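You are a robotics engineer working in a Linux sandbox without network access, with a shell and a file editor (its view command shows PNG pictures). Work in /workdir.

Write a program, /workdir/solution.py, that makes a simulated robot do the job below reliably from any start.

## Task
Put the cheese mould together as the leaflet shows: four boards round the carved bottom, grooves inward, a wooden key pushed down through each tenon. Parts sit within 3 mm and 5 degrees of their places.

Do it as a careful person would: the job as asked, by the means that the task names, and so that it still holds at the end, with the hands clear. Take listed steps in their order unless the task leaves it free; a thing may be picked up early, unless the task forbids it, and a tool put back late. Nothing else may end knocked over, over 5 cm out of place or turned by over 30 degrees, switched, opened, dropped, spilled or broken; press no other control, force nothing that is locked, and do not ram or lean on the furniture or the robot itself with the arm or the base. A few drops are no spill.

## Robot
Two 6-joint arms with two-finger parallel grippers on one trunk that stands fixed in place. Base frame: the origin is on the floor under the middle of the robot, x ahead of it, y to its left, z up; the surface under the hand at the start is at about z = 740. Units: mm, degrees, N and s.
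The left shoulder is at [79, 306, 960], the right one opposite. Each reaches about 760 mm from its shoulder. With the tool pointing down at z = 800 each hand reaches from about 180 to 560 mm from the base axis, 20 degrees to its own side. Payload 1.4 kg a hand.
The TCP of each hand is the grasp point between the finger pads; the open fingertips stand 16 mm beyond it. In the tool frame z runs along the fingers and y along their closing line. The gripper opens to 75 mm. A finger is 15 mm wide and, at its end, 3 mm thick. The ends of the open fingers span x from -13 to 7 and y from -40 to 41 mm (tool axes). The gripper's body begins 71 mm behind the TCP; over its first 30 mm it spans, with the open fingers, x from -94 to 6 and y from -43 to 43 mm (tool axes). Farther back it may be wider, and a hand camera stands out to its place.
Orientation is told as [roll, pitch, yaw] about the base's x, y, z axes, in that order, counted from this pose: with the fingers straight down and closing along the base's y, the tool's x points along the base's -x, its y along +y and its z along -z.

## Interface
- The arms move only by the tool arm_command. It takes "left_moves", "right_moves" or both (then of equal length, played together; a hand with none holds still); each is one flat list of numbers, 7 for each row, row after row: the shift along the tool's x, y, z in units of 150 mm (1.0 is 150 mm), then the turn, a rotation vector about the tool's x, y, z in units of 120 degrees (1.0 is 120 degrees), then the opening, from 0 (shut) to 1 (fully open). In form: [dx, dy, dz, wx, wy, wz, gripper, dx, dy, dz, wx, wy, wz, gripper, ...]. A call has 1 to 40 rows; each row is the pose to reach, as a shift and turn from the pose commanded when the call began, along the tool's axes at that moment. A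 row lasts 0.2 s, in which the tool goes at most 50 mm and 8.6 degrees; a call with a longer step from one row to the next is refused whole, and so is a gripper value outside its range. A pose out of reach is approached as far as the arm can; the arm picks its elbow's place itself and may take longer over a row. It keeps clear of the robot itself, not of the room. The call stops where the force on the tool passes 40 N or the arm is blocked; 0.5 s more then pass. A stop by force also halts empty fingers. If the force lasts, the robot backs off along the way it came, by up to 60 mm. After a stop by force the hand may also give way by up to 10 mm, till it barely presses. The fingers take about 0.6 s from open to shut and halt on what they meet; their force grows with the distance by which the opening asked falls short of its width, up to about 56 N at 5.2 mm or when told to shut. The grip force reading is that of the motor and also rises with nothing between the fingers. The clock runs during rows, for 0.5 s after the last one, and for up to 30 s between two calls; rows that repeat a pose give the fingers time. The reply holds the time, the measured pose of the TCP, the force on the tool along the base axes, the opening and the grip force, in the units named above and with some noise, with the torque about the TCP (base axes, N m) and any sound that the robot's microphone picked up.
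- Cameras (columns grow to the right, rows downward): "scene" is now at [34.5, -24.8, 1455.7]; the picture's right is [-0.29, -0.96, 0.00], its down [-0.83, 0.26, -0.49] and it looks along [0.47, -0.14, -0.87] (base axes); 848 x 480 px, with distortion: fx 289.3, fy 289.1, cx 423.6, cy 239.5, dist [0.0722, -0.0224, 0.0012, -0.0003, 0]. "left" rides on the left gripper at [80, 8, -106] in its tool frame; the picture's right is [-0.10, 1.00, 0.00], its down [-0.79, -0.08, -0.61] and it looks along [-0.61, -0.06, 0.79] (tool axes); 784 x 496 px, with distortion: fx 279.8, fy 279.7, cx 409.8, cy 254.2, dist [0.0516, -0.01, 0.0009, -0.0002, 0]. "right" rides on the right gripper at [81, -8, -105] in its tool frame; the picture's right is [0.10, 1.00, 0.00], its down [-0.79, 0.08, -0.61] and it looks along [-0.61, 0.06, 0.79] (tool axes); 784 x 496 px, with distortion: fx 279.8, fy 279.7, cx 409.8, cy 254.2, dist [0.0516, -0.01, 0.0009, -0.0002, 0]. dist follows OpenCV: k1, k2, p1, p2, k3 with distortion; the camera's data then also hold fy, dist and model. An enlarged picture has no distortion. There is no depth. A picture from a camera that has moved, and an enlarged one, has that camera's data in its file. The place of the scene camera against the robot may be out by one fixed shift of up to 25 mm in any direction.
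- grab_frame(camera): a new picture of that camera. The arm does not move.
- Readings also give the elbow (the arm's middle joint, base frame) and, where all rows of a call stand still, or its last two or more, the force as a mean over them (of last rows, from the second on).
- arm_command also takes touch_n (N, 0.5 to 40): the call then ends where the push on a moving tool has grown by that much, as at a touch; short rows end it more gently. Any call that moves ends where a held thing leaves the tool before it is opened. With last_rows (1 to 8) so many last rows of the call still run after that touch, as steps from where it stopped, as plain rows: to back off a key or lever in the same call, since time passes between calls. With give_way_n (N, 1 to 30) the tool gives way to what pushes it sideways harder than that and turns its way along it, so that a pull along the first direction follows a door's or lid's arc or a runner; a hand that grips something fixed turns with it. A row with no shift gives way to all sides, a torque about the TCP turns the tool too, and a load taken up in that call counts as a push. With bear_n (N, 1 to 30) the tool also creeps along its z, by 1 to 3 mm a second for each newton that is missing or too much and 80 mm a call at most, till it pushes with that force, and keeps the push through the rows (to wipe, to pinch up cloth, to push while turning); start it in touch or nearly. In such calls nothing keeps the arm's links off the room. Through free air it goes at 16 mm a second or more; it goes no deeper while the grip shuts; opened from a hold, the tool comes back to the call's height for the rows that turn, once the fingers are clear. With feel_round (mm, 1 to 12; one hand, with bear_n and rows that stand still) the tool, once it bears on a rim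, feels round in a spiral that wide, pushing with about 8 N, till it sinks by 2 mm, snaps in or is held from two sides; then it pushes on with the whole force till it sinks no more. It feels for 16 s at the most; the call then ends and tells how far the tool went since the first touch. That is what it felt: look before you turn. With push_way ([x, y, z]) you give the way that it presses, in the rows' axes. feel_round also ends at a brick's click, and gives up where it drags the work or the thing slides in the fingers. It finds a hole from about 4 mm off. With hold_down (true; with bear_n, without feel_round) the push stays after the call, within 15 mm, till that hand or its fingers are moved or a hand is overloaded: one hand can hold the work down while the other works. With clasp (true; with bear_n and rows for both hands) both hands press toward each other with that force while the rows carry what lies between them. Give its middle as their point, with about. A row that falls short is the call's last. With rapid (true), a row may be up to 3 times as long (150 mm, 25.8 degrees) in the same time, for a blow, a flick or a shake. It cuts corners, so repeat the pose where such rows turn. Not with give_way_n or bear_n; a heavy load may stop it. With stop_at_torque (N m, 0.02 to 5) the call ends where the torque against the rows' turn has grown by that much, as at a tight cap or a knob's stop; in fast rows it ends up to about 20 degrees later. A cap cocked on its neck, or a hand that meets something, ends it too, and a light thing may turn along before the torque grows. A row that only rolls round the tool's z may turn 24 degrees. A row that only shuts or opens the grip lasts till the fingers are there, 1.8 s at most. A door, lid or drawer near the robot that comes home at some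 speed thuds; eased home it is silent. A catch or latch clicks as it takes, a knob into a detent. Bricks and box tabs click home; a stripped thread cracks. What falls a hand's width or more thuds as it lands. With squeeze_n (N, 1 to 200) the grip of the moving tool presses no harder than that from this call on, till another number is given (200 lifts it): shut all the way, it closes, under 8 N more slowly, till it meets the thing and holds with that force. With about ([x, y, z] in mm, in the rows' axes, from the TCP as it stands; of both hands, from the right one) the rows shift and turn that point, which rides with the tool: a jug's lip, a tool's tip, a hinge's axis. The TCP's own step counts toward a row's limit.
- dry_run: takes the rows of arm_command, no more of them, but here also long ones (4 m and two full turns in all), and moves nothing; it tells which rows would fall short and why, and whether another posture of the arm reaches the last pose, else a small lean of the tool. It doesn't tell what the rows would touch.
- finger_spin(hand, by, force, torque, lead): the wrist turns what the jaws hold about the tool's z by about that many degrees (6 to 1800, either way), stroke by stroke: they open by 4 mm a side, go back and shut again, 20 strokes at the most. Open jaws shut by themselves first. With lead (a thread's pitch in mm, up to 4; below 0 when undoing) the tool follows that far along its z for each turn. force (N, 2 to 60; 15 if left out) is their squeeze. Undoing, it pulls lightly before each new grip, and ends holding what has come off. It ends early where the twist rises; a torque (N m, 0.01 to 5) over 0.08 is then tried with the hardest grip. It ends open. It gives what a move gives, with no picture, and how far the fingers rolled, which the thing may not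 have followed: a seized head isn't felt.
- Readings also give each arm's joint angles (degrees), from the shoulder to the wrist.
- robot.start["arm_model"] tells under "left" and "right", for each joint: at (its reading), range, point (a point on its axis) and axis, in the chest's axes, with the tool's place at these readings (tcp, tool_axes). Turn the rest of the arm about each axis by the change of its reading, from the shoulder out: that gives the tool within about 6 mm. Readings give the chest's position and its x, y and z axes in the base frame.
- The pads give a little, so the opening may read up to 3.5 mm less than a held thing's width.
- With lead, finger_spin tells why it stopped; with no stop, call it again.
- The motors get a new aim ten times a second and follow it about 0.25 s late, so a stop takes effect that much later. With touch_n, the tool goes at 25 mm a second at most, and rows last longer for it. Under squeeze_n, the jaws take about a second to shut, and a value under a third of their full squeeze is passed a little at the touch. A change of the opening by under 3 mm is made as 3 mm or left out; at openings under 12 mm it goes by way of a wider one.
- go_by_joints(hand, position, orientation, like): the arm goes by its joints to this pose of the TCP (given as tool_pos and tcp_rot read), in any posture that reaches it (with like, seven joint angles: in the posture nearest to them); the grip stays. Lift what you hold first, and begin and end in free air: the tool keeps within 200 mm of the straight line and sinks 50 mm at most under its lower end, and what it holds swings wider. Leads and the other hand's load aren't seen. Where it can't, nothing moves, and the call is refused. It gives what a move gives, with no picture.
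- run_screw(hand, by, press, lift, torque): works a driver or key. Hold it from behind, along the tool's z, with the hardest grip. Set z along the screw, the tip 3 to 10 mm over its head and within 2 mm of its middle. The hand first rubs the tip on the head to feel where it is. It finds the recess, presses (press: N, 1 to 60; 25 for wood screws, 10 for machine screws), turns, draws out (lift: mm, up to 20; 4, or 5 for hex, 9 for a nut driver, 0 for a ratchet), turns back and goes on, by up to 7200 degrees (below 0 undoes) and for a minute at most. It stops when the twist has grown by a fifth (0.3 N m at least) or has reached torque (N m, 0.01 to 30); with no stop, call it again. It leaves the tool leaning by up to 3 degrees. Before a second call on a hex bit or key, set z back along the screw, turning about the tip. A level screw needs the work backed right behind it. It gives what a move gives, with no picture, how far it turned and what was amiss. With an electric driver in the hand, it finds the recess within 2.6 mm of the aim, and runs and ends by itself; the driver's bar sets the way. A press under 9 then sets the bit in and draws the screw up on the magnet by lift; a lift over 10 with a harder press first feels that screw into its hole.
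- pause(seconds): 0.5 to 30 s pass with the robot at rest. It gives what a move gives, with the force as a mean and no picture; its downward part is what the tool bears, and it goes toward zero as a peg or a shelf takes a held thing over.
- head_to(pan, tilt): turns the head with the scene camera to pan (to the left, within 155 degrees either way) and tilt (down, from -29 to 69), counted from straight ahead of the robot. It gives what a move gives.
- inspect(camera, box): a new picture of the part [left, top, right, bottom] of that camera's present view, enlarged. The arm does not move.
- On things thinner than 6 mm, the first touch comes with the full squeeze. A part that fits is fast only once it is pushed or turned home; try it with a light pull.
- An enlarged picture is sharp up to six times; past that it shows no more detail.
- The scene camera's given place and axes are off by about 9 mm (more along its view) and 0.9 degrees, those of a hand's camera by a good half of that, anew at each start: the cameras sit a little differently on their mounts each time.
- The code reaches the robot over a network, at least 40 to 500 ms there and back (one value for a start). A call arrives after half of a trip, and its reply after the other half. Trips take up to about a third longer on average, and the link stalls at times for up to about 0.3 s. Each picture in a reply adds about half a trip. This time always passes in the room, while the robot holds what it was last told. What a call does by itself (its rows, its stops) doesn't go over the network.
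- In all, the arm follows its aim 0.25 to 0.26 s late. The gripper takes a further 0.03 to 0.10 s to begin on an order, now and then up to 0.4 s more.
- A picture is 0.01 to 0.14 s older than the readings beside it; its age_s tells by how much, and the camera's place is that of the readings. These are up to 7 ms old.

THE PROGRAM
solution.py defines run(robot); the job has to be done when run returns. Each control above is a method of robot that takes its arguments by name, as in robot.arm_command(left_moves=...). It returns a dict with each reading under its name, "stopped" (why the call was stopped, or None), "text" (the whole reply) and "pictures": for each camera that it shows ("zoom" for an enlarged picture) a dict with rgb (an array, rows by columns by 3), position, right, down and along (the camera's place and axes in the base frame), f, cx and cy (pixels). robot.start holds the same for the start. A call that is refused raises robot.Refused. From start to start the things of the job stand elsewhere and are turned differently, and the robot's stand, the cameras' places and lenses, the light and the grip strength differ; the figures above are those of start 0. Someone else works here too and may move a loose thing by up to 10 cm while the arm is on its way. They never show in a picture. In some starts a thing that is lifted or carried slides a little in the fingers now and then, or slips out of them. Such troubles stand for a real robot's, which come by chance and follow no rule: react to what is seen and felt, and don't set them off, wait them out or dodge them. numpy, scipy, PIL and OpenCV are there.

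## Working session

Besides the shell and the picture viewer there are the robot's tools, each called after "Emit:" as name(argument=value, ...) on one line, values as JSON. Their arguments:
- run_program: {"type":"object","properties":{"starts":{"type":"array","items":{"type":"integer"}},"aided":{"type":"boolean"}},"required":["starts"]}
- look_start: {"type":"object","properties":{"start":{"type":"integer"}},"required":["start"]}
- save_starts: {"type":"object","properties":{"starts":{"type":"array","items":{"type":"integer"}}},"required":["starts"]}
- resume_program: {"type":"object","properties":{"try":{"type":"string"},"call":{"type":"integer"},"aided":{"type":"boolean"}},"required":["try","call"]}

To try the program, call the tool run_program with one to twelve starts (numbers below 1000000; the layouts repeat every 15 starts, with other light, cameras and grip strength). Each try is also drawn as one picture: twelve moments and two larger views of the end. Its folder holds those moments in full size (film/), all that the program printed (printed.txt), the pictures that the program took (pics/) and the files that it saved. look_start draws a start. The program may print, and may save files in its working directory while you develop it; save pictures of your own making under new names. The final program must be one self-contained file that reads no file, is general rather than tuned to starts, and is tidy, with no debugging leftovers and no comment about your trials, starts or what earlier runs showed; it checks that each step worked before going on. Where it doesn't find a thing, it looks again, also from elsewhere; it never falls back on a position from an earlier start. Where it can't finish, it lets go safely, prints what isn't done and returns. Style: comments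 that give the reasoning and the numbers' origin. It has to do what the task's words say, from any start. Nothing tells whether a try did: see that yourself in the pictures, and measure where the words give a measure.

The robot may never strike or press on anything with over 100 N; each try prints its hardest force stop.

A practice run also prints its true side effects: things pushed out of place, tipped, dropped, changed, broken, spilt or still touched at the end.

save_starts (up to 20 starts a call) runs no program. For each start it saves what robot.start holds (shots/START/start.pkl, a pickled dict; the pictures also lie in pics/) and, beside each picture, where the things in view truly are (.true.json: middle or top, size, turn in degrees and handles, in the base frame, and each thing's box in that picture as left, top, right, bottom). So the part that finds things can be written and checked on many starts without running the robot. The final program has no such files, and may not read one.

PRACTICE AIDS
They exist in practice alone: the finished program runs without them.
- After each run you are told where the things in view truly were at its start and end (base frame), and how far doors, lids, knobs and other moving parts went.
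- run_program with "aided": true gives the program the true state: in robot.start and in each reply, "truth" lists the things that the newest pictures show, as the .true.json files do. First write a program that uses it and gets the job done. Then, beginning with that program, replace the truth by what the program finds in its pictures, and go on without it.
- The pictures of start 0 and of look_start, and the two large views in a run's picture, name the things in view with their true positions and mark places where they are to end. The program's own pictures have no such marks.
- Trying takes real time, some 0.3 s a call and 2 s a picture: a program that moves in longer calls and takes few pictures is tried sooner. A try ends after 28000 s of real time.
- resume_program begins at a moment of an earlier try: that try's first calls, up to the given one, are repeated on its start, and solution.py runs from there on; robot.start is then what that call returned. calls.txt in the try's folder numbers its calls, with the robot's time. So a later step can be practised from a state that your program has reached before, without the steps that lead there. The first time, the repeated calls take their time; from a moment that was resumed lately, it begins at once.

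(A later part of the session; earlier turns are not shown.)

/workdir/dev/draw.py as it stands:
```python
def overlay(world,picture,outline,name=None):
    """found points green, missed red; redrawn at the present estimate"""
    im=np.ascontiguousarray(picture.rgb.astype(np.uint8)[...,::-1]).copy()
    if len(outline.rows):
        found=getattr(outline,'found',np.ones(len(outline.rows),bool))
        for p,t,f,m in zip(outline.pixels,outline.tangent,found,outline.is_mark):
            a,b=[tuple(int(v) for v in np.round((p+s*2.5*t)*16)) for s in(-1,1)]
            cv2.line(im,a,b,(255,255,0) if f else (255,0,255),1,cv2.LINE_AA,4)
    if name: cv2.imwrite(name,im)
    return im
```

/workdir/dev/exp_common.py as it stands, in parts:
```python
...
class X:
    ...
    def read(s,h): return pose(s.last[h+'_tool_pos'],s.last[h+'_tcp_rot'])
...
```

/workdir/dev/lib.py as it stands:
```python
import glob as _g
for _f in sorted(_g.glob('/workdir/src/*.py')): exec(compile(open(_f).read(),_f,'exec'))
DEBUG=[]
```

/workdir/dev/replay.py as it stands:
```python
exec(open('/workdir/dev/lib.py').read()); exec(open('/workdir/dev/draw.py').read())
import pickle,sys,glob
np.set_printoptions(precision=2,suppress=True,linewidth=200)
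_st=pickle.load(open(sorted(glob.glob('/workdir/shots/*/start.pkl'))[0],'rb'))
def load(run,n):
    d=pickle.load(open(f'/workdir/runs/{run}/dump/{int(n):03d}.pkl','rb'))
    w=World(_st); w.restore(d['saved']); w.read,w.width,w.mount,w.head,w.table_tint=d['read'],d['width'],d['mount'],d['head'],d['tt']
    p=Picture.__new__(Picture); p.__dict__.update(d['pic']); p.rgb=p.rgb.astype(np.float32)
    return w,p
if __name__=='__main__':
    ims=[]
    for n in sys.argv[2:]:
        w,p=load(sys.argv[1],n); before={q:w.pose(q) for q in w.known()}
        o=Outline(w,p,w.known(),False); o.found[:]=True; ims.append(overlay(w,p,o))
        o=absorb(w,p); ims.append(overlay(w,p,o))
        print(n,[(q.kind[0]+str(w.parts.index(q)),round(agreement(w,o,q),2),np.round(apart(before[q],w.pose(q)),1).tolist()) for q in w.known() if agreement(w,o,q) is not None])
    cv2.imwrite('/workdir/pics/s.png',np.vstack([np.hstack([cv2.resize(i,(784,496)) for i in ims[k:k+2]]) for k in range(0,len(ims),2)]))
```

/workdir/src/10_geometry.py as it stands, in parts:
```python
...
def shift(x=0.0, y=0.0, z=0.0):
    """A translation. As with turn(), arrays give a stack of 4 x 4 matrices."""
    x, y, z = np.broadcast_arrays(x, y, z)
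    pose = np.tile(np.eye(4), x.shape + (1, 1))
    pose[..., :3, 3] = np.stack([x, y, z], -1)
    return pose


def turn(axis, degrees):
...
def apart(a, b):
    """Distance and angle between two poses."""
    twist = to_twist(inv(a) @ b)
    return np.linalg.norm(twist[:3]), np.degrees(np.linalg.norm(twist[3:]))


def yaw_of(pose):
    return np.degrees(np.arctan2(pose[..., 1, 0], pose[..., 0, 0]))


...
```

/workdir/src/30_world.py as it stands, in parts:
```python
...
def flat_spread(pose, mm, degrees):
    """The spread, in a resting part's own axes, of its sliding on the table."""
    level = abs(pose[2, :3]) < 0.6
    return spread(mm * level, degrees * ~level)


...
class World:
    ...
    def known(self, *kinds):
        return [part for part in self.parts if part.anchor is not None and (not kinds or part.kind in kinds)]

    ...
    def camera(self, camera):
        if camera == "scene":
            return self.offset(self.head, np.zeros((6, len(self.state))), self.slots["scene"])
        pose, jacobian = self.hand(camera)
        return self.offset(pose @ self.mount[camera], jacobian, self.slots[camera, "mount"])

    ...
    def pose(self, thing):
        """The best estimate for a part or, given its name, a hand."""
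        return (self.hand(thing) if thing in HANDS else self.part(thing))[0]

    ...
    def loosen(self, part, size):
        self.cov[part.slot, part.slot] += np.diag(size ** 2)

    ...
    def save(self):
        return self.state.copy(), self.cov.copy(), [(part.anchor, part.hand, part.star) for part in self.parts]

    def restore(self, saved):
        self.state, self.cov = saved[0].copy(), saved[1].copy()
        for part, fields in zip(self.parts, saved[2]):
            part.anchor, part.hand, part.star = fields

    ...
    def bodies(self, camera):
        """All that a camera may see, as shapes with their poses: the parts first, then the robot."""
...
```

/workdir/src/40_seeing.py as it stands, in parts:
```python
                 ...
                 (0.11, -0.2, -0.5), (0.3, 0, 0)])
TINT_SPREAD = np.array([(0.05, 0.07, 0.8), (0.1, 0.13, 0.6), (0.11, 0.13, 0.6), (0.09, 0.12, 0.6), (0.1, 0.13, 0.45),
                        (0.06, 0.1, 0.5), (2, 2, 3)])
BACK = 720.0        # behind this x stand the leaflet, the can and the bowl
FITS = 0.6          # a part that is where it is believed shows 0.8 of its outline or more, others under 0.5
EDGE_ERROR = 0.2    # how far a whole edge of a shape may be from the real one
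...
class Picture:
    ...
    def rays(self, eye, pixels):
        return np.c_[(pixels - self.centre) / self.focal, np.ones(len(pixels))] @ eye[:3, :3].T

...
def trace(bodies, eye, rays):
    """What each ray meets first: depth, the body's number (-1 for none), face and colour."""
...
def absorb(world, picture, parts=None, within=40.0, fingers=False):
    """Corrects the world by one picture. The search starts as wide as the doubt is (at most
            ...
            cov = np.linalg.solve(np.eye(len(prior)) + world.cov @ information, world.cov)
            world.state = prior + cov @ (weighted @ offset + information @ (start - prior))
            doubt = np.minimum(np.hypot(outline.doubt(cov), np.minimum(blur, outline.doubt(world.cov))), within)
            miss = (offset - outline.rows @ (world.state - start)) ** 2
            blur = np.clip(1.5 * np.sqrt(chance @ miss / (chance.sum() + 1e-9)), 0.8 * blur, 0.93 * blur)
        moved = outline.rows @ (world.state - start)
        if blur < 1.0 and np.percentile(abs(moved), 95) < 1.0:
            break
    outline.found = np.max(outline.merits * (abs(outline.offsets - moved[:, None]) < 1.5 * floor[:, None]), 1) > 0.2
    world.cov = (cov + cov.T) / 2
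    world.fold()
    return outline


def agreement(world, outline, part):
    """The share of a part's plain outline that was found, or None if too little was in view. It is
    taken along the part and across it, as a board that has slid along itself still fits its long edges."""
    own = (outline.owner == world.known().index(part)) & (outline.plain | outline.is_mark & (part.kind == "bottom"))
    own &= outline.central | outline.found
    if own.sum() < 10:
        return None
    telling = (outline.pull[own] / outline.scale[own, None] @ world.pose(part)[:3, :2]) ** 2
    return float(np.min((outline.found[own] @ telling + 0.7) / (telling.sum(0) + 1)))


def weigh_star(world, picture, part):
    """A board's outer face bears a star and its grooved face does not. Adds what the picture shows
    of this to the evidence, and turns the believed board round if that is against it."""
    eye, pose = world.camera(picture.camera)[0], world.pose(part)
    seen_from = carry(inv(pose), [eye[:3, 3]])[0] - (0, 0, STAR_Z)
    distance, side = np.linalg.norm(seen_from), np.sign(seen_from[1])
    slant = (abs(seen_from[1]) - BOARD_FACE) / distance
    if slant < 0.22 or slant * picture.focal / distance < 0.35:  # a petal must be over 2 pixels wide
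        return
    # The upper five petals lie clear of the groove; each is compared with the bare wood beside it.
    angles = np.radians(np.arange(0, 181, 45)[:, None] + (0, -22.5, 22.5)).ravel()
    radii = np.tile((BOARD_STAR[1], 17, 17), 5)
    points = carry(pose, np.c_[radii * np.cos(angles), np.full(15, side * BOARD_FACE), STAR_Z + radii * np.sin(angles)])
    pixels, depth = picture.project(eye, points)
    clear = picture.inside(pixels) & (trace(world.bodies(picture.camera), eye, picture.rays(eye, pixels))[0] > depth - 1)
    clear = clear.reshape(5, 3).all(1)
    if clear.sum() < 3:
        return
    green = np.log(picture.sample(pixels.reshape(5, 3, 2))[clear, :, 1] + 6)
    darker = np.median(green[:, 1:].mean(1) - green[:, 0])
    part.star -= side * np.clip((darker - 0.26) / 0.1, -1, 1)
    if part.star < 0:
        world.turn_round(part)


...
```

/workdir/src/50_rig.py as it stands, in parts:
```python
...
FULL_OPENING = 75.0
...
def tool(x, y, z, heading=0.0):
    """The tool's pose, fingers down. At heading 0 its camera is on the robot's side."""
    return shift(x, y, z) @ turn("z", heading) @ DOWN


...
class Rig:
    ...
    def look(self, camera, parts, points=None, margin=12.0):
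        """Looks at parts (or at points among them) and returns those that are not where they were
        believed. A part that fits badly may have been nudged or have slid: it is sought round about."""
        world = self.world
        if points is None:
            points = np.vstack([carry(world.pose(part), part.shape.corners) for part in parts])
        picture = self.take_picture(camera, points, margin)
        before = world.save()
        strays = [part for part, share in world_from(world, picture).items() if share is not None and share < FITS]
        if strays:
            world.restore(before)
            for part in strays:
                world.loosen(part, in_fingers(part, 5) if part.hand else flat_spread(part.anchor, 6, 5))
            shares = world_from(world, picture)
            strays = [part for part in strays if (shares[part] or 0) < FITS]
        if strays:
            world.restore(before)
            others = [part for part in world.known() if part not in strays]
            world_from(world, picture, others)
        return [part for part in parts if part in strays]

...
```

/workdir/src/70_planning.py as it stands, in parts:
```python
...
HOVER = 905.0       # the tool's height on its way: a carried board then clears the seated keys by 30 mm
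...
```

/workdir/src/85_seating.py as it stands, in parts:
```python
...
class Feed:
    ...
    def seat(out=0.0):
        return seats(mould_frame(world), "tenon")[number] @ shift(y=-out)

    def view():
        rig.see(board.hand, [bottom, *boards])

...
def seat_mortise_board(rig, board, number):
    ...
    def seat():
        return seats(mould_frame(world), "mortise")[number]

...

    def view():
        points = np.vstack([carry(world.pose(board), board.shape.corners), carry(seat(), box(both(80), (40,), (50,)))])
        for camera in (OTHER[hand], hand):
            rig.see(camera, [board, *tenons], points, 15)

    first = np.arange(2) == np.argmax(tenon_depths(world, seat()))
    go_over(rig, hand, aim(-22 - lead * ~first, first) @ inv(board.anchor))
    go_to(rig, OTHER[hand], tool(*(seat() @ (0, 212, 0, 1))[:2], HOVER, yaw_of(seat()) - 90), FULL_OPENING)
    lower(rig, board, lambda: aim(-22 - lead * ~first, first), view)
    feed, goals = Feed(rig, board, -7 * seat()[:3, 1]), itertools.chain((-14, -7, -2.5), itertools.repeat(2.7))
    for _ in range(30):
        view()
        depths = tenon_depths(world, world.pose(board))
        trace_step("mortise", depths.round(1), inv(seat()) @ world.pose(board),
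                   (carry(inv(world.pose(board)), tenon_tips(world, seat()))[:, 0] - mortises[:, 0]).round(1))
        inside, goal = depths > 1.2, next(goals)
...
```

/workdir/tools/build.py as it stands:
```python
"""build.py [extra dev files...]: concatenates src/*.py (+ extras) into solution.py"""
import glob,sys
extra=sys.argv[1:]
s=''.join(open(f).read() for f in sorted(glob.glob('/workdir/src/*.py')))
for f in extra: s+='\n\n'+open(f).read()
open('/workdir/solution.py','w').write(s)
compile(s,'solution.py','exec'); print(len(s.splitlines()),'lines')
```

View /workdir/pics/s1.png

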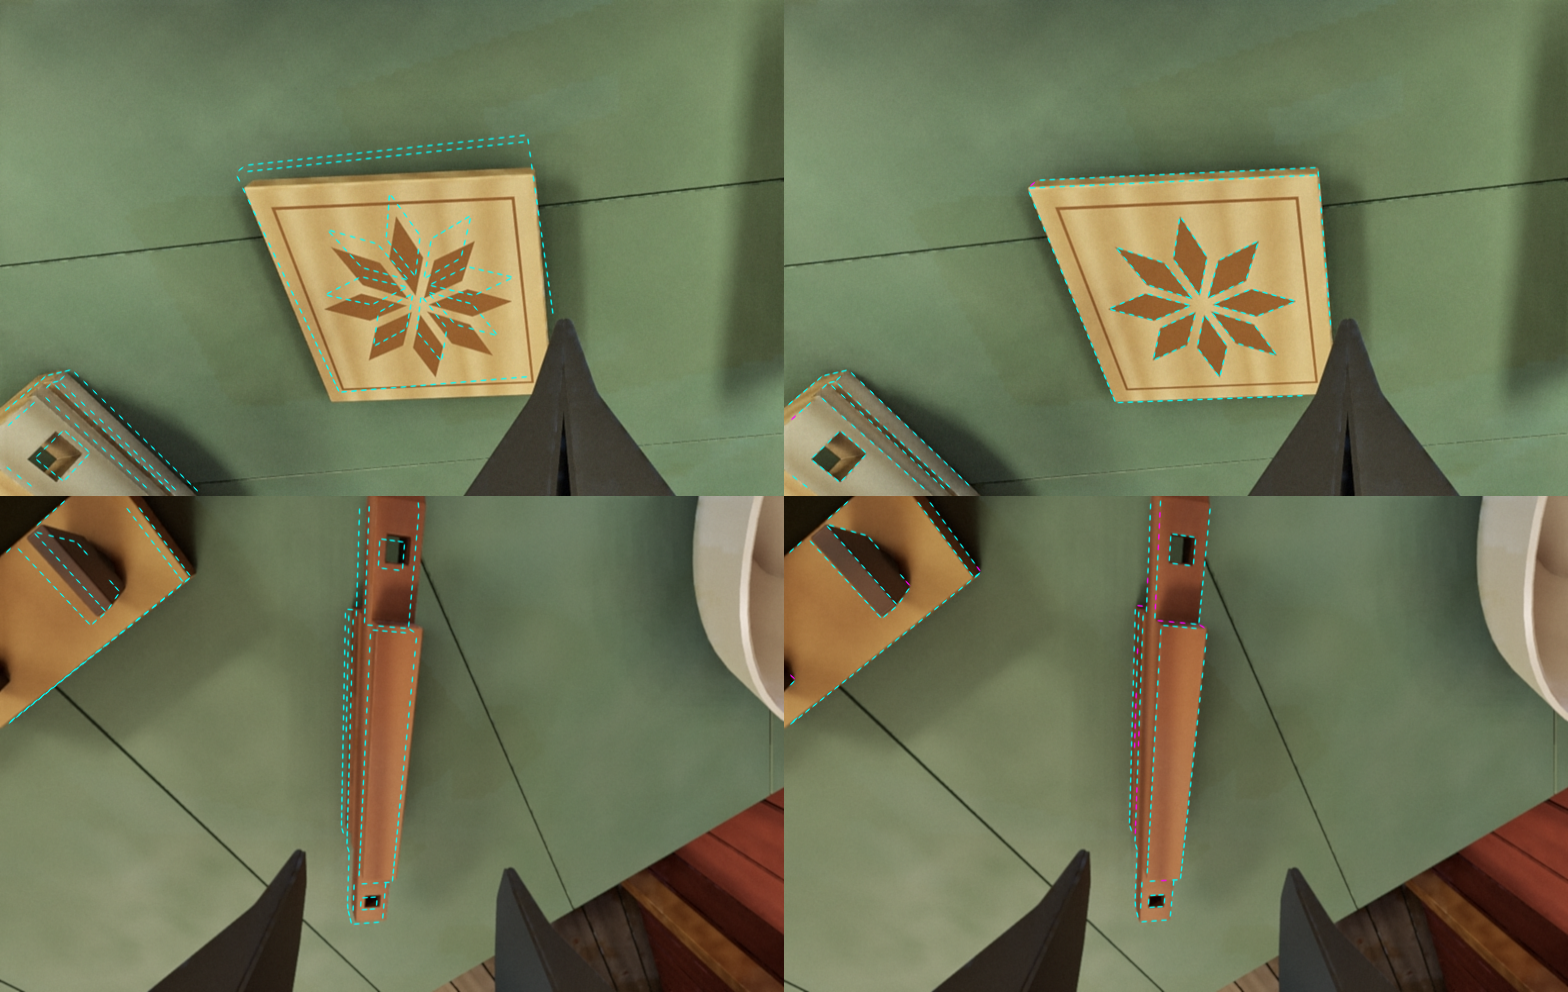

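View /workdir/pics/s.png

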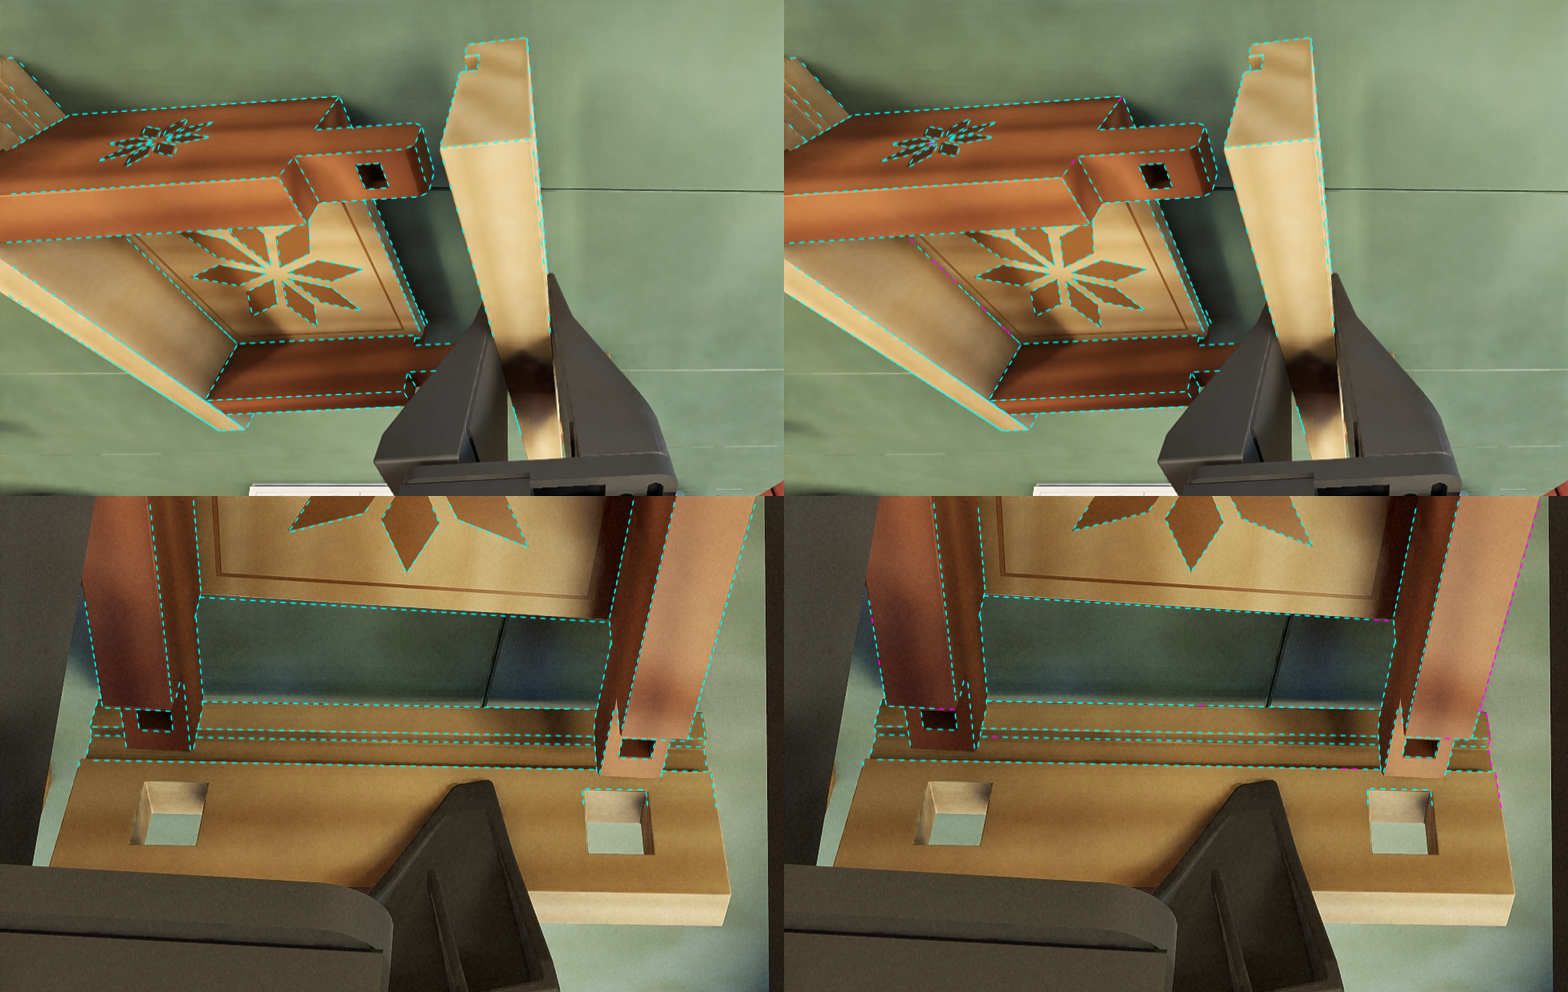

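```bash
cd /workdir; python3 - <<'E'
def sub(f,a,b):
    s=open(f).read(); assert s.count(a)==1,(f,a,s.count(a)); open(f,'w').write(s.replace(a,b))
s=open('src/40_seeing.py').read()
a=s.index('def agreement('); b=s.index('def weigh_star')
s=s[:a]+'''def agreement(world, outline, part):
    """The share of a part's edges that were found, or None if too little was in view. Creases often
    don't show, so they count mainly when found. The share is taken along the part and across it,
    as a board that has slid along itself still fits its long edges."""
    own = (outline.owner == world.known().index(part)) & (outline.central | outline.found)
    if own.sum() < 12:
        return None
    weight = np.where(outline.plain, 1, np.where(outline.found, CF, CM))[own, None]
    telling = weight * (outline.pull[own] / outline.scale[own, None] @ world.pose(part)[:3, :2]) ** 2
    return float(np.min((outline.found[own] @ telling + 0.7*PR) / (telling.sum(0) + PR)))
CF,CM,PR=0.5,0.2,1.5


'''+s[b:]
open('src/40_seeing.py','w').write(s)
E
cat > dev/t_agree.py <<'E'
exec(open('/workdir/dev/replay.py').read().split("if __name__")[0])
rng=np.random.default_rng(0)
files=[f for f in sorted(glob.glob('/workdir/runs/01[78]*/dump/*.pkl'))]
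files=files[int(sys.argv[1])::4]+[f for f in files if any(k in f for k in('018_start17/dump/040','018_start34/dump/115','017_start22/dump/030'))]
out=[]
def rec(w,o,q,lab,name):
    own=(o.owner==w.known().index(q))&(o.central|o.found)
    if own.sum()<12: return
    out.append((lab,name,q.kind,o.plain[own],o.found[own],(o.pull[own]/o.scale[own,None]@w.pose(q)[:3,:2])**2,o.is_mark[own]))
for f in files:
    run,n=f.split('/')[3],f[-7:-4]
    if run+n=='017_start43062': continue
    w,p=load(run,n); s0=w.save(); o=absorb(w,p); s1=w.save()
    if not len(o.rows): continue
    vis=[q for q in w.known() if agreement(w,o,q) is not None]
    for q in vis: rec(w,o,q,1,run+n)
    vis=[q for q in vis if not q.hand]
    if not vis: continue
    q=vis[rng.integers(len(vis))]; true=w.pose(q); w.restore(s0); d=rng.uniform(15,60); a=rng.uniform(0,360)
    if rng.random()<.3: q.anchor=q.anchor@shift(d*rng.choice([-1,1]))
    else: q.anchor=q.anchor@turn('z',a)@shift(d)@turn('z',-a+rng.normal()*10)
    w.loosen(q,flat_spread(q.anchor,6,5)); o=absorb(w,p)
    if len(o.rows): rec(w,o,q,0 if apart(true,w.pose(q))[0]>4 else 2,run+n)
pickle.dump(out,open(f'/tmp/agree{sys.argv[1]}.pkl','wb'))
E
export OMP_NUM_THREADS=1; time (python3 dev/t_agree.py 0 & python3 dev/t_agree.py 1; wait)
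cat > dev/t_agree2.py <<'E'
import pickle,numpy as np
np.set_printoptions(precision=2,suppress=True,linewidth=200)
D=sum([pickle.load(open(f'/tmp/agree{i}.pkl','rb')) for i in(0,1)],[])
for CF,CM,PR in((0,0,1),(.5,.2,1.5),(1,.2,1.5),(1,.4,1.5),(1,1,1.5),(.5,.2,3),(1,.4,3),(1,1,3)):
    S={0:[],1:[],2:[]}
    for lab,name,kind,pl,fo,tell,mk in D:
        t=np.where(pl,1,np.where(fo,CF,CM))[:,None]*tell
        S[lab].append(np.min((fo@t+.7*PR)/(t.sum(0)+PR)))
    print(CF,CM,PR,'true',len(S[1]),np.sort(S[1])[:8],np.percentile(S[1],[2,5]),'false',len(S[0]),np.percentile(S[0],[50,75,90,95,100]))
E
python3 dev/t_agree2.py
```

```text
0 0 1 true 783 [0.43 0.43 0.43 0.5  0.55 0.55 0.55 0.62] [0.7 0.7] false 159 [0.15 0.35 0.47 0.51 0.7 ]
0.5 0.2 1.5 true 783 [0.49 0.49 0.68 0.7  0.7  0.7  0.7  0.7 ] [0.7  0.76] false 159 [0.24 0.37 0.49 0.51 0.78]
1 0.2 1.5 true 783 [0.54 0.54 0.68 0.7  0.7  0.7  0.7  0.7 ] [0.7  0.78] false 159 [0.27 0.45 0.55 0.6  0.83]
1 0.4 1.5 true 783 [0.54 0.54 0.68 0.7  0.7  0.7  0.7  0.7 ] [0.7  0.77] false 159 [0.24 0.4  0.49 0.55 0.83]
1 1 1.5 true 783 [0.54 0.54 0.64 0.67 0.67 0.67 0.67 0.68] [0.7  0.72] false 159 [0.18 0.29 0.38 0.48 0.83]
0.5 0.2 3 true 783 [0.51 0.51 0.69 0.7  0.7  0.7  0.7  0.7 ] [0.7  0.75] false 159 [0.28 0.42 0.53 0.55 0.75]
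1 0.4 3 true 783 [0.55 0.55 0.69 0.7  0.7  0.7  0.7  0.7 ] [0.7  0.76] false 159 [0.29 0.43 0.52 0.57 0.78]
1 1 3 true 783 [0.55 0.55 0.65 0.67 0.67 0.67 0.68 0.69] [0.7  0.71] false 159 [0.22 0.33 0.42 0.53 0.78]
real	0m22.393s
user	0m42.472s
sys	0m0.416s
```

```bash
cd /workdir; python3 - <<'E'
s=open('src/40_seeing.py').read()
a=s.index('def agreement('); b=s.index('def weigh_star')
s=s[:a]+'''def agreement(world, outline, part):
    """The share of a part's edges that were found, or None if too little was in view. It is taken
    along the part and across it, as a board that has slid along itself still fits its long edges.
    Few edges leave it near 0.7."""
    own = (outline.owner == world.known().index(part)) & (outline.central | outline.found)
    if own.sum() < 12:
        return None
    telling = (outline.pull[own] / outline.scale[own, None] @ world.pose(part)[:3, :2]) ** 2
    return float(np.min((outline.found[own] @ telling + 1.05) / (telling.sum(0) + 1.5)))


'''+s[b:]
s=s.replace("1.5 * floor[:, None]), 1) > 0.2","1.5 * floor[:, None]), 1) > 0.1").replace("(0.05, 0.07, 0.8), (0.1, 0.13","(0.055, 0.085, 0.8), (0.1, 0.13")
open('src/40_seeing.py','w').write(s)
E
export OMP_NUM_THREADS=1; (python3 dev/t_agree.py 0 & python3 dev/t_agree.py 1; wait); python3 dev/t_agree2.py
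```

```text
0 0 1 true 784 [0.43 0.5  0.62 0.67 0.69 0.69 0.7  0.7 ] [0.7 0.7] false 160 [0.18 0.38 0.48 0.64 0.74]
0.5 0.2 1.5 true 784 [0.68 0.7  0.7  0.7  0.7  0.7  0.7  0.7 ] [0.7  0.78] false 160 [0.26 0.41 0.53 0.58 0.78]
1 0.2 1.5 true 784 [0.68 0.7  0.7  0.7  0.7  0.7  0.7  0.7 ] [0.7  0.82] false 160 [0.31 0.47 0.6  0.66 0.83]
1 0.4 1.5 true 784 [0.68 0.7  0.7  0.7  0.7  0.7  0.7  0.7 ] [0.7 0.8] false 160 [0.28 0.45 0.53 0.59 0.83]
1 1 1.5 true 784 [0.67 0.67 0.67 0.68 0.69 0.69 0.7  0.7 ] [0.7  0.76] false 160 [0.22 0.34 0.44 0.5  0.83]
0.5 0.2 3 true 784 [0.69 0.7  0.7  0.7  0.7  0.7  0.7  0.7 ] [0.7  0.76] false 160 [0.3  0.46 0.55 0.61 0.75]
1 0.4 3 true 784 [0.69 0.7  0.7  0.7  0.7  0.7  0.7  0.7 ] [0.7  0.78] false 160 [0.31 0.46 0.56 0.6  0.78]
1 1 3 true 784 [0.67 0.67 0.67 0.69 0.69 0.69 0.7  0.7 ] [0.7  0.75] false 160 [0.24 0.37 0.46 0.54 0.78]
```

```bash
cd /workdir; cat > dev/sil.py <<'E'
exec(open('/workdir/dev/replay.py').read().split("if __name__")[0])
ims=[]
for n in sys.argv[2:]:
    w,p=load(sys.argv[1],n); absorb(w,p); eye=w.camera(p.camera)[0]; B=w.bodies(p.camera); K=len(w.known())
    g=np.stack(np.meshgrid(np.arange(0,p.size[0],2),np.arange(0,p.size[1],2)),-1); b=trace(B,eye,p.rays(eye,g.reshape(-1,2).astype(float)))[1].reshape(g.shape[:2])
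    b=np.where(b>=K,b-K+1,0).astype(np.uint8); b=cv2.resize(b,tuple(p.size),interpolation=0)
    im=p.rgb.astype(np.uint8)[...,::-1].copy(); e=cv2.morphologyEx(b,cv2.MORPH_GRADIENT,np.ones((2,2)))>0; im[e]=(0,255,255)
    for k in np.unique(b)[1:]:
        y,x=np.median(np.argwhere(b==k),0); cv2.putText(im,str(k),(int(x),int(y)),0,.8,(0,0,255),2)
    ims.append(cv2.resize(im,(784,496)))
cv2.imwrite('/workdir/pics/s.png',np.vstack([np.hstack(ims[k:k+2]) for k in range(0,len(ims),2)]))
E
python3 dev/sil.py 018_start34 111 113 115 114
```

```text
(no output)
```

View /workdir/pics/s.png

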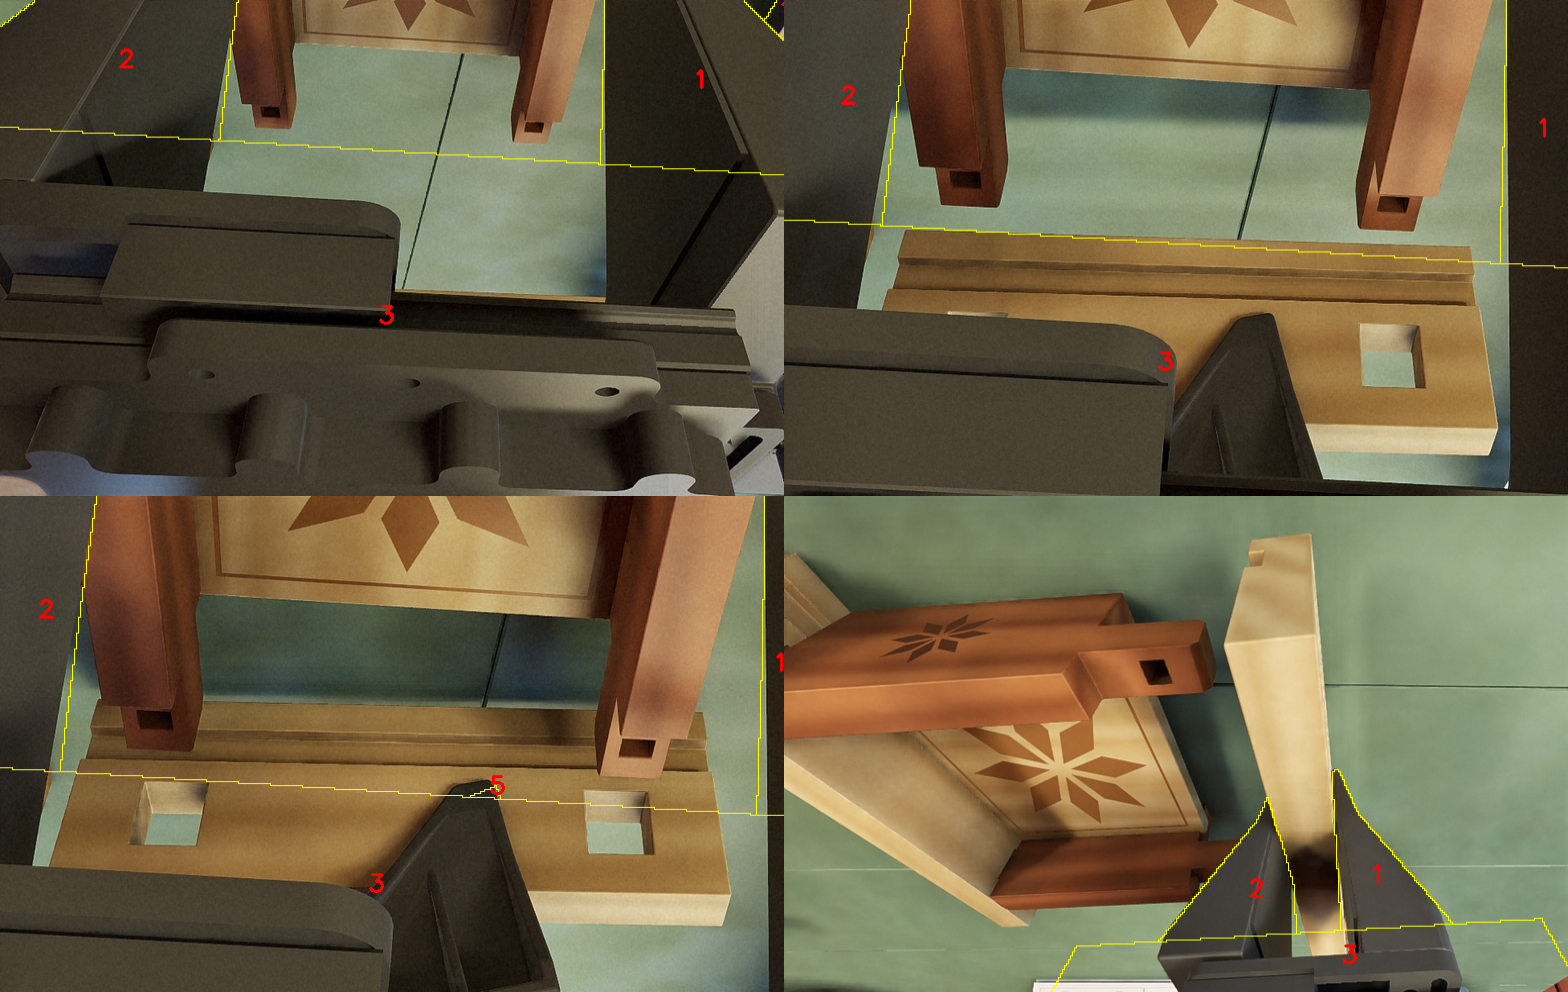

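```bash
cd /workdir; python3 - <<'E'
def sub(f,a,b):
    s=open(f).read(); assert s.count(a)==1,(f,a,s.count(a)); open(f,'w').write(s.replace(a,b))
sub('src/85_seating.py',"tool(*(seat() @ (0, 212, 0, 1))[:2], HOVER, yaw_of(seat()) - 90), FULL_OPENING)","tool(*(seat() @ (0, 200, 0, 1))[:2], HOVER, yaw_of(seat()) - 90) @ turn(\"y\", -10), FULL_OPENING)")
sub('src/40_seeing.py',"FITS = 0.6          # a part that is where it is believed shows 0.8 of its outline or more, others under 0.5","FITS = 0.62         # a part that is where it is believed agrees to 0.67 or more, one that isn't to under 0.5")
sub('src/50_rig.py',"if (shares[part] or 0) < FITS]","if (shares[part] or 0) < FITS - 0.1]")
E
python3 tools/build.py dev/hooks.py
```

```text
1823 lines
```

Emit:
run_program(starts=[17,34], aided=true)

```text
start 17: the program ran to its end; ended at 482 s after 425 calls; force stops 0; side effects: none; picture: runs/019_start17/film.png
truly, at the start (base frame, mm): carved mould bottom middle [444.0, -95.0, 751.0], turned 167.0 degrees; tenon board middle [604.0, -27.0, 772.0], turned -57.0 degrees; mortise board middle [424.0, 125.0, 772.0], turned -156.0 degrees; tenon board middle [610.0, -410.0, 772.0], turned 54.0 degrees; mortise board middle [496.0, -236.0, 772.0], turned 8.0 degrees; wooden key middle [502.0, 295.0, 773.0], turned -90.0 degrees; wooden key middle [562.0, 295.0, 773.0], turned -90.0 degrees; wooden key middle [502.0, -295.0, 773.0], turned -90.0 degrees; wooden key middle [562.0, -295.0, 773.0], turned -90.0 degrees
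truly, at the end (base frame, mm): carved mould bottom middle [368.0, -17.0, 751.0], turned 176.0 degrees; tenon board middle [435.0, -21.0, 772.0], turned 86.0 degrees; mortise board middle [373.0, 51.0, 772.0], turned 177.0 degrees; tenon board middle [301.0, -13.0, 772.0], turned -94.0 degrees; mortise board middle [363.0, -84.0, 772.0], turned -3.0 degrees; wooden key middle [295.0, -94.0, 794.0], turned 176.0 degrees; wooden key middle [306.0, 68.0, 794.0], turned 177.0 degrees; wooden key middle [429.0, -102.0, 794.0], turned 176.0 degrees; wooden key middle [562.0, -295.0, 773.0], turned -90.0 degrees; leaflet middle [855.0, -91.0, 873.0], turned -89.0 degrees
real 829 s, 191 pictures

start 34: the program ran to its end; ended at 76 s after 70 calls; force stops 0; side effects: none; picture: runs/019_start34/film.png
truly, at the start (base frame, mm): carved mould bottom middle [479.0, -79.0, 751.0], turned -67.0 degrees; tenon board middle [518.0, 94.0, 772.0], turned 28.0 degrees; mortise board middle [581.0, 298.0, 772.0], turned 143.0 degrees; tenon board middle [560.0, -222.0, 772.0], turned -163.0 degrees; mortise board middle [464.0, -342.0, 772.0], turned -4.0 degrees; wooden key middle [502.0, 195.0, 773.0], turned -90.0 degrees; wooden key middle [562.0, 195.0, 773.0], turned -90.0 degrees; wooden key middle [502.0, -395.0, 773.0], turned -90.0 degrees
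truly, at the end (base frame, mm): carved mould bottom middle [538.0, -99.0, 751.0], turned -66.0 degrees; tenon board middle [411.0, 304.0, 772.0], turned 91.0 degrees; mortise board middle [581.0, 298.0, 772.0], turned 143.0 degrees; tenon board middle [560.0, -222.0, 772.0], turned -163.0 degrees; mortise board middle [464.0, -342.0, 772.0], turned -4.0 degrees; wooden key middle [502.0, 195.0, 773.0], turned -90.0 degrees; wooden key middle [562.0, 195.0, 773.0], turned -90.0 degrees; wooden key middle [502.0, -395.0, 773.0], turned -90.0 degrees; wooden key middle [562.0, -395.0, 773.0], turned -90.0 degrees; leaflet middle [888.0, -11.0, 873.0], turned -93.0 degrees
TROUBLE a bottom is not where it was in drag pic 40
real 124 s, 40 pictures
```

```bash
cd /workdir; tail -32 runs/019_start34/log.txt; grep -n "PICK key" runs/019_start17/log.txt; awk '/PICK key/{f=1} f' runs/019_start17/log.txt | grep -v "  pic" | cut -c1-130 | head -120
```

```text
  pic 31 left b0:1.00 t1:0.98 m3:0.94 h5:0.96 k7:0.95
  mv left 3 t48 [483.0 81.8 835.8] lag [0.6 1.6 4.1] F [7.5 -3.6 -0.1] w 47.7  
  pic 32 left b0:0.99 t1:0.97 m3:0.70 h5:0.98 k7:0.92
  mv left 1 t49 [483.7 79.0 822.6] lag [1.0 1.1 4.5] F [4.1 -1.4 0.4] w 47.7  
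  mv left 2 t50 [485.8 75.8 784.2] lag [1.7 2.6 3.0] F [-7.9 2.6 1.6] w 47.7  
  pic 33 left b0:0.84 t1:0.93 m3:0.70 h5:0.93 k7:0.87
  mv left 2 t52 [484.1 75.6 784.9] lag [0.5 1.2 3.2] F [2.4 -0.3 1.0] w 17.5  
  mv left 4 t53 [481.2 76.1 819.6] lag [-2.7 2.1 -7.1] F [-1.1 1.3 -1.9] w 17.5  
  pic 34 left b0:0.99 t1:0.99 m3:0.93 h5:0.94 k7:0.91
  mv left 4 t54 [484.1 75.8 913.1] lag [0.3 1.9 0.1] F [-7.3 2.6 -2.2] w 17.5  
  mv left 10 t57 [409.9 269.0 902.0] lag [-0.4 -1.4 -3.1] F [4.9 0.8 -0.8] w 17.5  
  pic 35 left t1:0.98 m3:0.98 h5:0.84 k7:0.96 k10:0.97
  mv left 5 t59 [407.6 270.7 808.6] lag [-1.1 -1.8 1.1] F [0.2 0.1 0.5] w 17.5  
  pic 36 left t1:0.98 m3:0.97 h5:0.98 k7:0.98
  mv left 1 t60 [408.3 271.4 788.1] lag [-2.9 0.2 -1.2] F [-3.6 -1.2 -0.4] w 17.5  
  pic 37 left t1:0.98 m3:0.97 h5:0.98 k7:0.97
  mv left 2 t61 [411.4 270.4 783.9] lag [-1.1 0.8 0.9] F [0.2 1.3 -0.2] w 17.5  
RELEASE tenon1@[411.5 300.3 739.6]
  mv left 2 t62 [411.6 270.5 783.9] lag [-0.9 0.9 0.9] F [-2.1 0.3 0.4] w 38.5  
  mv left 4 t64 [411.5 271.1 830.6] lag [-1.3 0.5 -2.6] F [-0.3 -0.2 -1.5] w 38.5  
  pic 38 left t1:0.96 m3:0.97 h5:0.98 k7:0.98
DRAG
  mv left 3 t65 [411.6 270.1 905.1] lag [-1.3 -0.5 -2.7] F [-3.6 -1.3 -3.3] w 38.5  
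  mv left 13 t68 [190.5 541.9 963.4] lag [0.7 2.1 -1.6] F [2.2 2.1 1.3] w 38.5  
  mv right 22 t74 [475.5 -90.9 908.3] lag [-0.8 0.5 3.4] F [9.9 2.7 1.6] w 0.0  
  pic 39 right b0:1.00 t2:0.97 m4:0.70
  mv right 5 t76 [475.7 -91.4 784.6] lag [0.4 0.1 2.2] F [-6.4 -2.8 1.2] w 0.0  
  mv right 1 t76 [474.6 -89.8 786.6] lag [-2.3 1.4 -3.5] F [7.2 2.3 -2.1] w 0.0  
  pic 40 right b0:0.17
  pic 40 right b0:0.15
  pic 40 right 
TROUBLE a bottom is not where it was in drag
367:PICK key7@[487.2 307.3 741.8] left c0.0 o30
428:PICK key8@[547.0 309.0 741.7] left c0.0 o30
474:PICK key9@[497.2 -284.8 741.8] right c0.0 o30
PICK key7@[487.2 307.3 741.8] left c0.0 o30
  mv right 4 t348 [328.0 -71.2 905.5] lag [1.1 -2.4 -3.9] F [-3.7 -2.9 -2.5] w 37.8  
  mv right 19 t352 [191.5 -538.4 964.6] lag [1.9 1.5 -0.5] F [2.7 -2.5 0.3] w 37.8  
  mv left 27 t359 [486.0 307.4 902.8] lag [0.2 -0.1 -2.1] F [-2.7 -0.4 -1.9] w 30.4  
  mv left 3 t361 [487.0 307.2 847.8] lag [0.7 -1.3 0.6] F [-5.9 -0.5 0.1] w 30.4  
  mv left 1 t362 [485.5 307.6 848.9] lag [0.5 -1.2 -4.6] F [1.7 -0.5 -1.6] w 30.4  
  mv left 1 t363 [488.2 308.9 839.5] lag [2.1 -1.4 3.9] F [6.5 1.2 0.7] w 30.4  
  mv left 1 t364 [485.8 309.0 836.2] lag [1.5 -0.4 2.6] F [-4.6 -1.3 0.5] w 30.4  
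  mv left 2 t365 [487.4 308.2 802.8] lag [2.3 -0.2 4.1] F [4.5 -0.5 0.5] w 30.4  
  mv left 2 t366 [486.9 308.7 802.0] lag [1.9 0.0 2.6] F [1.5 0.5 1.4] w 6.4  
  mv left 4 t368 [484.3 307.9 841.0] lag [-1.1 -0.8 -3.0] F [2.3 0.0 -2.5] w 6.4  
SEAT_KEY key7@[482.9 307.5 779.9] tenon1@[290.0 -3.3 740.0] 1
  mv left 3 t369 [485.0 308.9 904.0] lag [-1.0 0.1 -3.8] F [1.8 0.1 -2.2] w 6.4  
  mv left 15 t373 [286.5 -84.9 906.9] lag [0.5 -0.9 2.3] F [-4.7 7.7 -3.3] w 6.4  
  mv left 1 t374 [284.1 -81.2 889.3] lag [-2.3 0.5 -3.1] F [1.7 -5.5 1.1] w 6.4  
  mv left 1 t375 [287.8 -85.2 882.0] lag [-0.3 0.0 -0.0] F [0.0 -1.7 1.2] w 6.4  
  >> key 0 [2.3 -0.5 57.4][-0.1 -0.2 0.1]
  mv left 7 t378 [287.0 -83.4 867.9] lag [0.8 1.4 -1.8] F [2.2 -2.7 0.2] w 6.4  
  >> key 0 [1.1 2.1 42.2][-0.0 0.6 -0.3]
  mv left 6 t380 [284.4 -84.6 860.6] lag [-0.4 1.6 -2.8] F [3.0 -4.0 -0.4] w 6.4  
  >> key 0 [-1.3 0.8 35.1][0.0 0.5 0.1]
  mv left 6 t382 [285.0 -84.3 855.1] lag [-0.5 2.0 -3.0] F [2.7 -2.7 0.7] w 6.4  
  >> key 0 [-0.6 0.4 30.0][-0.1 0.1 0.1]
  mv left 11 t385 [286.5 -86.7 851.8] lag [0.9 -0.2 1.7] F [-0.7 -0.3 0.2] w 6.4  
  >> key 0 [1.1 -2.6 27.2][-0.7 -0.2 0.0]
  mv left 3 t386 [285.7 -86.5 857.9] lag [0.2 0.4 -2.5] F [4.2 -5.3 0.3] w 6.4  
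  mv left 7 t388 [284.9 -85.2 856.5] lag [-0.9 1.1 -1.6] F [-3.0 4.6 -0.2] w 6.4  
  >> key 0 [0.0 -0.5 31.0][-0.2 -0.0 -0.0]
  mv left 11 t392 [286.4 -86.1 851.9] lag [0.5 0.1 2.2] F [0.5 -1.1 -0.4] w 6.4  
  >> key 0 [1.2 -1.8 26.9][-0.4 -0.2 -0.0]
  mv left 3 t393 [286.0 -85.6 857.5] lag [0.2 0.5 -2.3] F [-1.2 1.3 -1.2] w 6.4  
  mv left 7 t395 [285.5 -85.3 856.3] lag [-0.5 1.0 -1.5] F [1.5 -2.8 0.1] w 6.4  
  >> key 0 [0.0 -0.3 30.9][-0.1 0.1 -0.1]
  mv left 11 t398 [286.2 -85.7 850.4] lag [0.3 0.4 0.8] F [-0.7 0.3 0.8] w 6.4  
  >> key 0 [0.7 -1.2 25.8][-0.3 -0.1 -0.1]
  mv left 5 t400 [284.5 -84.8 836.6] lag [-0.0 -0.0 3.4] F [-0.8 0.9 1.3] w 6.4  
  >> key 0 [-0.0 0.3 11.8][-0.2 0.1 0.2]
  mv left 4 t402 [285.3 -85.8 824.0] lag [1.0 -0.8 5.0] F [5.5 -6.8 2.1] w 6.4  
  >> key 0 [0.9 -0.7 -1.2][-0.1 0.1 0.3]
RELEASE key7@[285.5 -86.0 761.7] 20
  mv left 2 t404 [285.1 -85.6 823.6] lag [0.5 -0.8 4.8] F [0.5 -0.5 -0.1] w 20.2  
  mv left 4 t405 [282.5 -81.8 866.2] lag [-1.9 -0.1 -3.6] F [2.9 -3.4 -1.2] w 20.2  
CHECKPOINT 357
PICK key8@[547.0 309.0 741.7] left c0.0 o30
  mv left 2 t406 [283.1 -82.7 909.1] lag [-1.3 -0.3 -1.0] F [-5.8 10.2 -2.4] w 20.2  
  mv left 16 t410 [548.2 309.5 908.0] lag [1.8 1.0 2.5] F [-8.1 -1.4 -1.8] w 30.4  
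  mv left 3 t412 [545.4 306.8 845.1] lag [-0.3 2.4 -0.5] F [6.8 1.1 0.7] w 30.4  
  mv left 1 t413 [547.9 306.1 853.8] lag [-0.9 -0.2 -4.8] F [14.8 1.7 -0.2] w 30.4  
  mv left 1 t414 [547.5 308.9 838.9] lag [-0.4 1.4 4.4] F [-6.0 -1.7 0.2] w 30.4  
  mv left 2 t415 [548.7 308.0 800.0] lag [0.9 1.0 3.3] F [1.0 0.1 0.7] w 30.4  
  mv left 2 t416 [547.9 308.4 798.5] lag [0.1 1.0 0.2] F [2.4 0.0 1.3] w 6.4  
  mv left 4 t418 [547.6 307.7 838.6] lag [-0.9 0.5 -3.9] F [-8.9 -1.6 -1.0] w 6.4  
SEAT_KEY key8@[546.6 308.8 780.8] tenon1@[289.5 -4.4 740.0] -1
  mv left 3 t420 [565.4 310.0 911.4] lag [15.9 2.9 4.6] F [-14.9 -1.1 -3.9] w 6.4  
  mv left 14 t423 [292.9 78.7 905.1] lag [0.6 1.9 0.2] F [5.4 -3.4 -0.1] w 6.4  
  mv left 1 t424 [293.5 77.4 893.4] lag [1.6 1.9 0.3] F [4.8 -4.8 1.4] w 6.4  
  mv left 2 t426 [292.8 76.7 875.0] lag [1.4 -0.0 3.0] F [-3.6 3.1 0.6] w 6.4  
  >> key 0 [0.2 -0.7 54.0][0.0 -0.3 -0.3]
  mv left 6 t428 [293.0 77.5 866.4] lag [1.9 0.2 3.6] F [0.5 0.0 1.5] w 6.4  
  >> key 0 [0.1 0.3 44.7][0.1 0.5 -0.3]
  mv left 6 t430 [291.9 77.7 856.5] lag [1.3 0.6 2.2] F [1.5 -1.5 -0.6] w 6.4  
  >> key 0 [-1.2 0.7 35.0][0.1 0.4 0.2]
  mv left 6 t432 [292.0 77.8 851.0] lag [1.1 1.0 1.8] F [-0.3 0.3 0.6] w 6.4  
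  >> key 0 [-1.1 0.6 30.0][0.0 0.3 0.1]
  mv left 11 t435 [292.3 77.5 844.7] lag [1.2 1.0 3.2] F [1.0 0.0 1.2] w 6.4  
  >> key 0 [-0.3 0.3 23.6][-0.1 0.0 0.0]
  mv left 4 t437 [292.5 76.6 830.9] lag [1.3 0.4 3.3] F [0.9 0.0 2.7] w 6.4  
  >> key 0 [0.2 -0.3 9.6][-0.1 0.1 -0.0]
  mv left 4 t439 [293.0 76.6 820.3] lag [2.0 -0.1 5.6] F [1.8 -0.1 3.0] w 6.4  
  >> key 0 [0.6 -0.6 -0.9][-0.2 0.1 -0.1]
RELEASE key8@[294.7 75.9 762.0] 20
  mv left 2 t440 [292.8 77.6 820.2] lag [1.9 0.9 5.4] F [1.2 0.9 3.0] w 20.2  
  mv left 4 t442 [289.6 81.5 862.3] lag [-0.2 1.0 -3.0] F [3.8 -3.3 -1.1] w 20.2  
CHECKPOINT 391
PICK key9@[497.2 -284.8 741.8] right c0.0 o30
  mv left 2 t443 [290.0 80.9 906.2] lag [0.1 1.0 -2.9] F [-1.5 1.1 -1.6] w 20.2  
  mv left 18 t448 [192.2 542.5 965.1] lag [2.5 2.3 -0.3] F [3.8 3.2 2.4] w 20.2  
  mv right 15 t451 [494.1 -285.0 907.4] lag [-1.6 -0.3 2.5] F [-8.9 -0.4 -1.3] w 29.4  
  mv right 3 t453 [496.8 -283.9 849.6] lag [0.6 1.5 3.3] F [-2.3 -1.8 2.2] w 29.4  
  mv right 1 t454 [495.3 -285.5 837.2] lag [-0.4 0.7 2.6] F [-1.2 -0.6 0.2] w 29.4  
  mv right 2 t455 [497.8 -284.6 801.1] lag [0.9 1.0 2.2] F [-6.3 -1.0 1.3] w 29.4  
  mv right 2 t456 [497.4 -284.6 801.6] lag [0.7 0.6 2.5] F [-0.7 -0.4 0.0] w 6.4  
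  mv right 4 t458 [495.2 -285.3 839.7] lag [-1.8 0.3 -4.3] F [-0.2 -0.5 -2.0] w 6.4  
SEAT_KEY key9@[494.3 -285.2 778.7] tenon2@[422.8 -9.6 740.0] -1
  mv right 3 t459 [495.2 -285.7 904.3] lag [-1.6 -0.1 -5.2] F [-1.2 -0.6 -0.7] w 6.4  
  mv right 14 t463 [416.8 -91.3 902.4] lag [-0.9 -0.3 -2.6] F [6.1 2.6 1.2] w 6.1  
  mv right 1 t464 [419.5 -90.8 899.2] lag [0.0 -0.0 0.5] F [9.4 5.7 1.6] w 6.1  
  mv right 2 t465 [418.6 -91.1 878.1] lag [-0.5 0.6 2.4] F [0.5 0.3 0.2] w 6.1  
  >> key 0 [-1.0 0.1 54.1][-0.0 0.0 -0.1]
  mv right 6 t468 [418.5 -90.7 868.1] lag [-0.7 1.5 1.6] F [8.6 3.6 1.4] w 6.4  
  >> key 0 [-1.0 -0.2 43.4][-0.2 0.7 0.1]
  mv right 6 t470 [418.2 -93.0 857.4] lag [-1.3 0.7 -2.0] F [-3.6 -1.5 0.2] w 6.4  
  >> key 0 [-2.2 -1.5 33.4][-0.3 0.4 -0.0]
  mv right 7 t472 [419.3 -91.4 856.2] lag [-0.6 1.7 0.4] F [1.7 1.0 0.6] w 6.4  
  >> key 0 [0.6 0.1 32.4][-0.0 -0.1 0.0]
  mv right 11 t475 [419.7 -91.8 849.1] lag [0.0 1.5 2.0] F [0.4 0.0 0.9] w 6.4  
  >> key 0 [0.8 0.3 25.5][0.2 -0.3 0.0]
  mv right 5 t477 [418.7 -92.7 834.7] lag [0.2 1.2 3.5] F [-0.8 -0.5 0.4] w 6.4  
  >> key 0 [-0.3 -0.4 11.2][-0.0 0.1 0.1]
  mv right 4 t479 [419.4 -91.1 822.5] lag [0.7 2.3 5.3] F [-3.2 -1.5 1.9] w 6.4  
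  >> key 0 [0.5 0.1 -1.0][-0.1 0.2 0.2]
RELEASE key9@[419.7 -91.7 761.9] 20
  mv right 2 t480 [420.4 -91.9 820.8] lag [1.6 1.6 3.4] F [0.8 0.7 1.7] w 20.2  
  mv right 4 t482 [416.0 -93.1 863.2] lag [-1.5 0.5 -4.0] F [-5.1 -3.5 -1.9] w 20.2  
```

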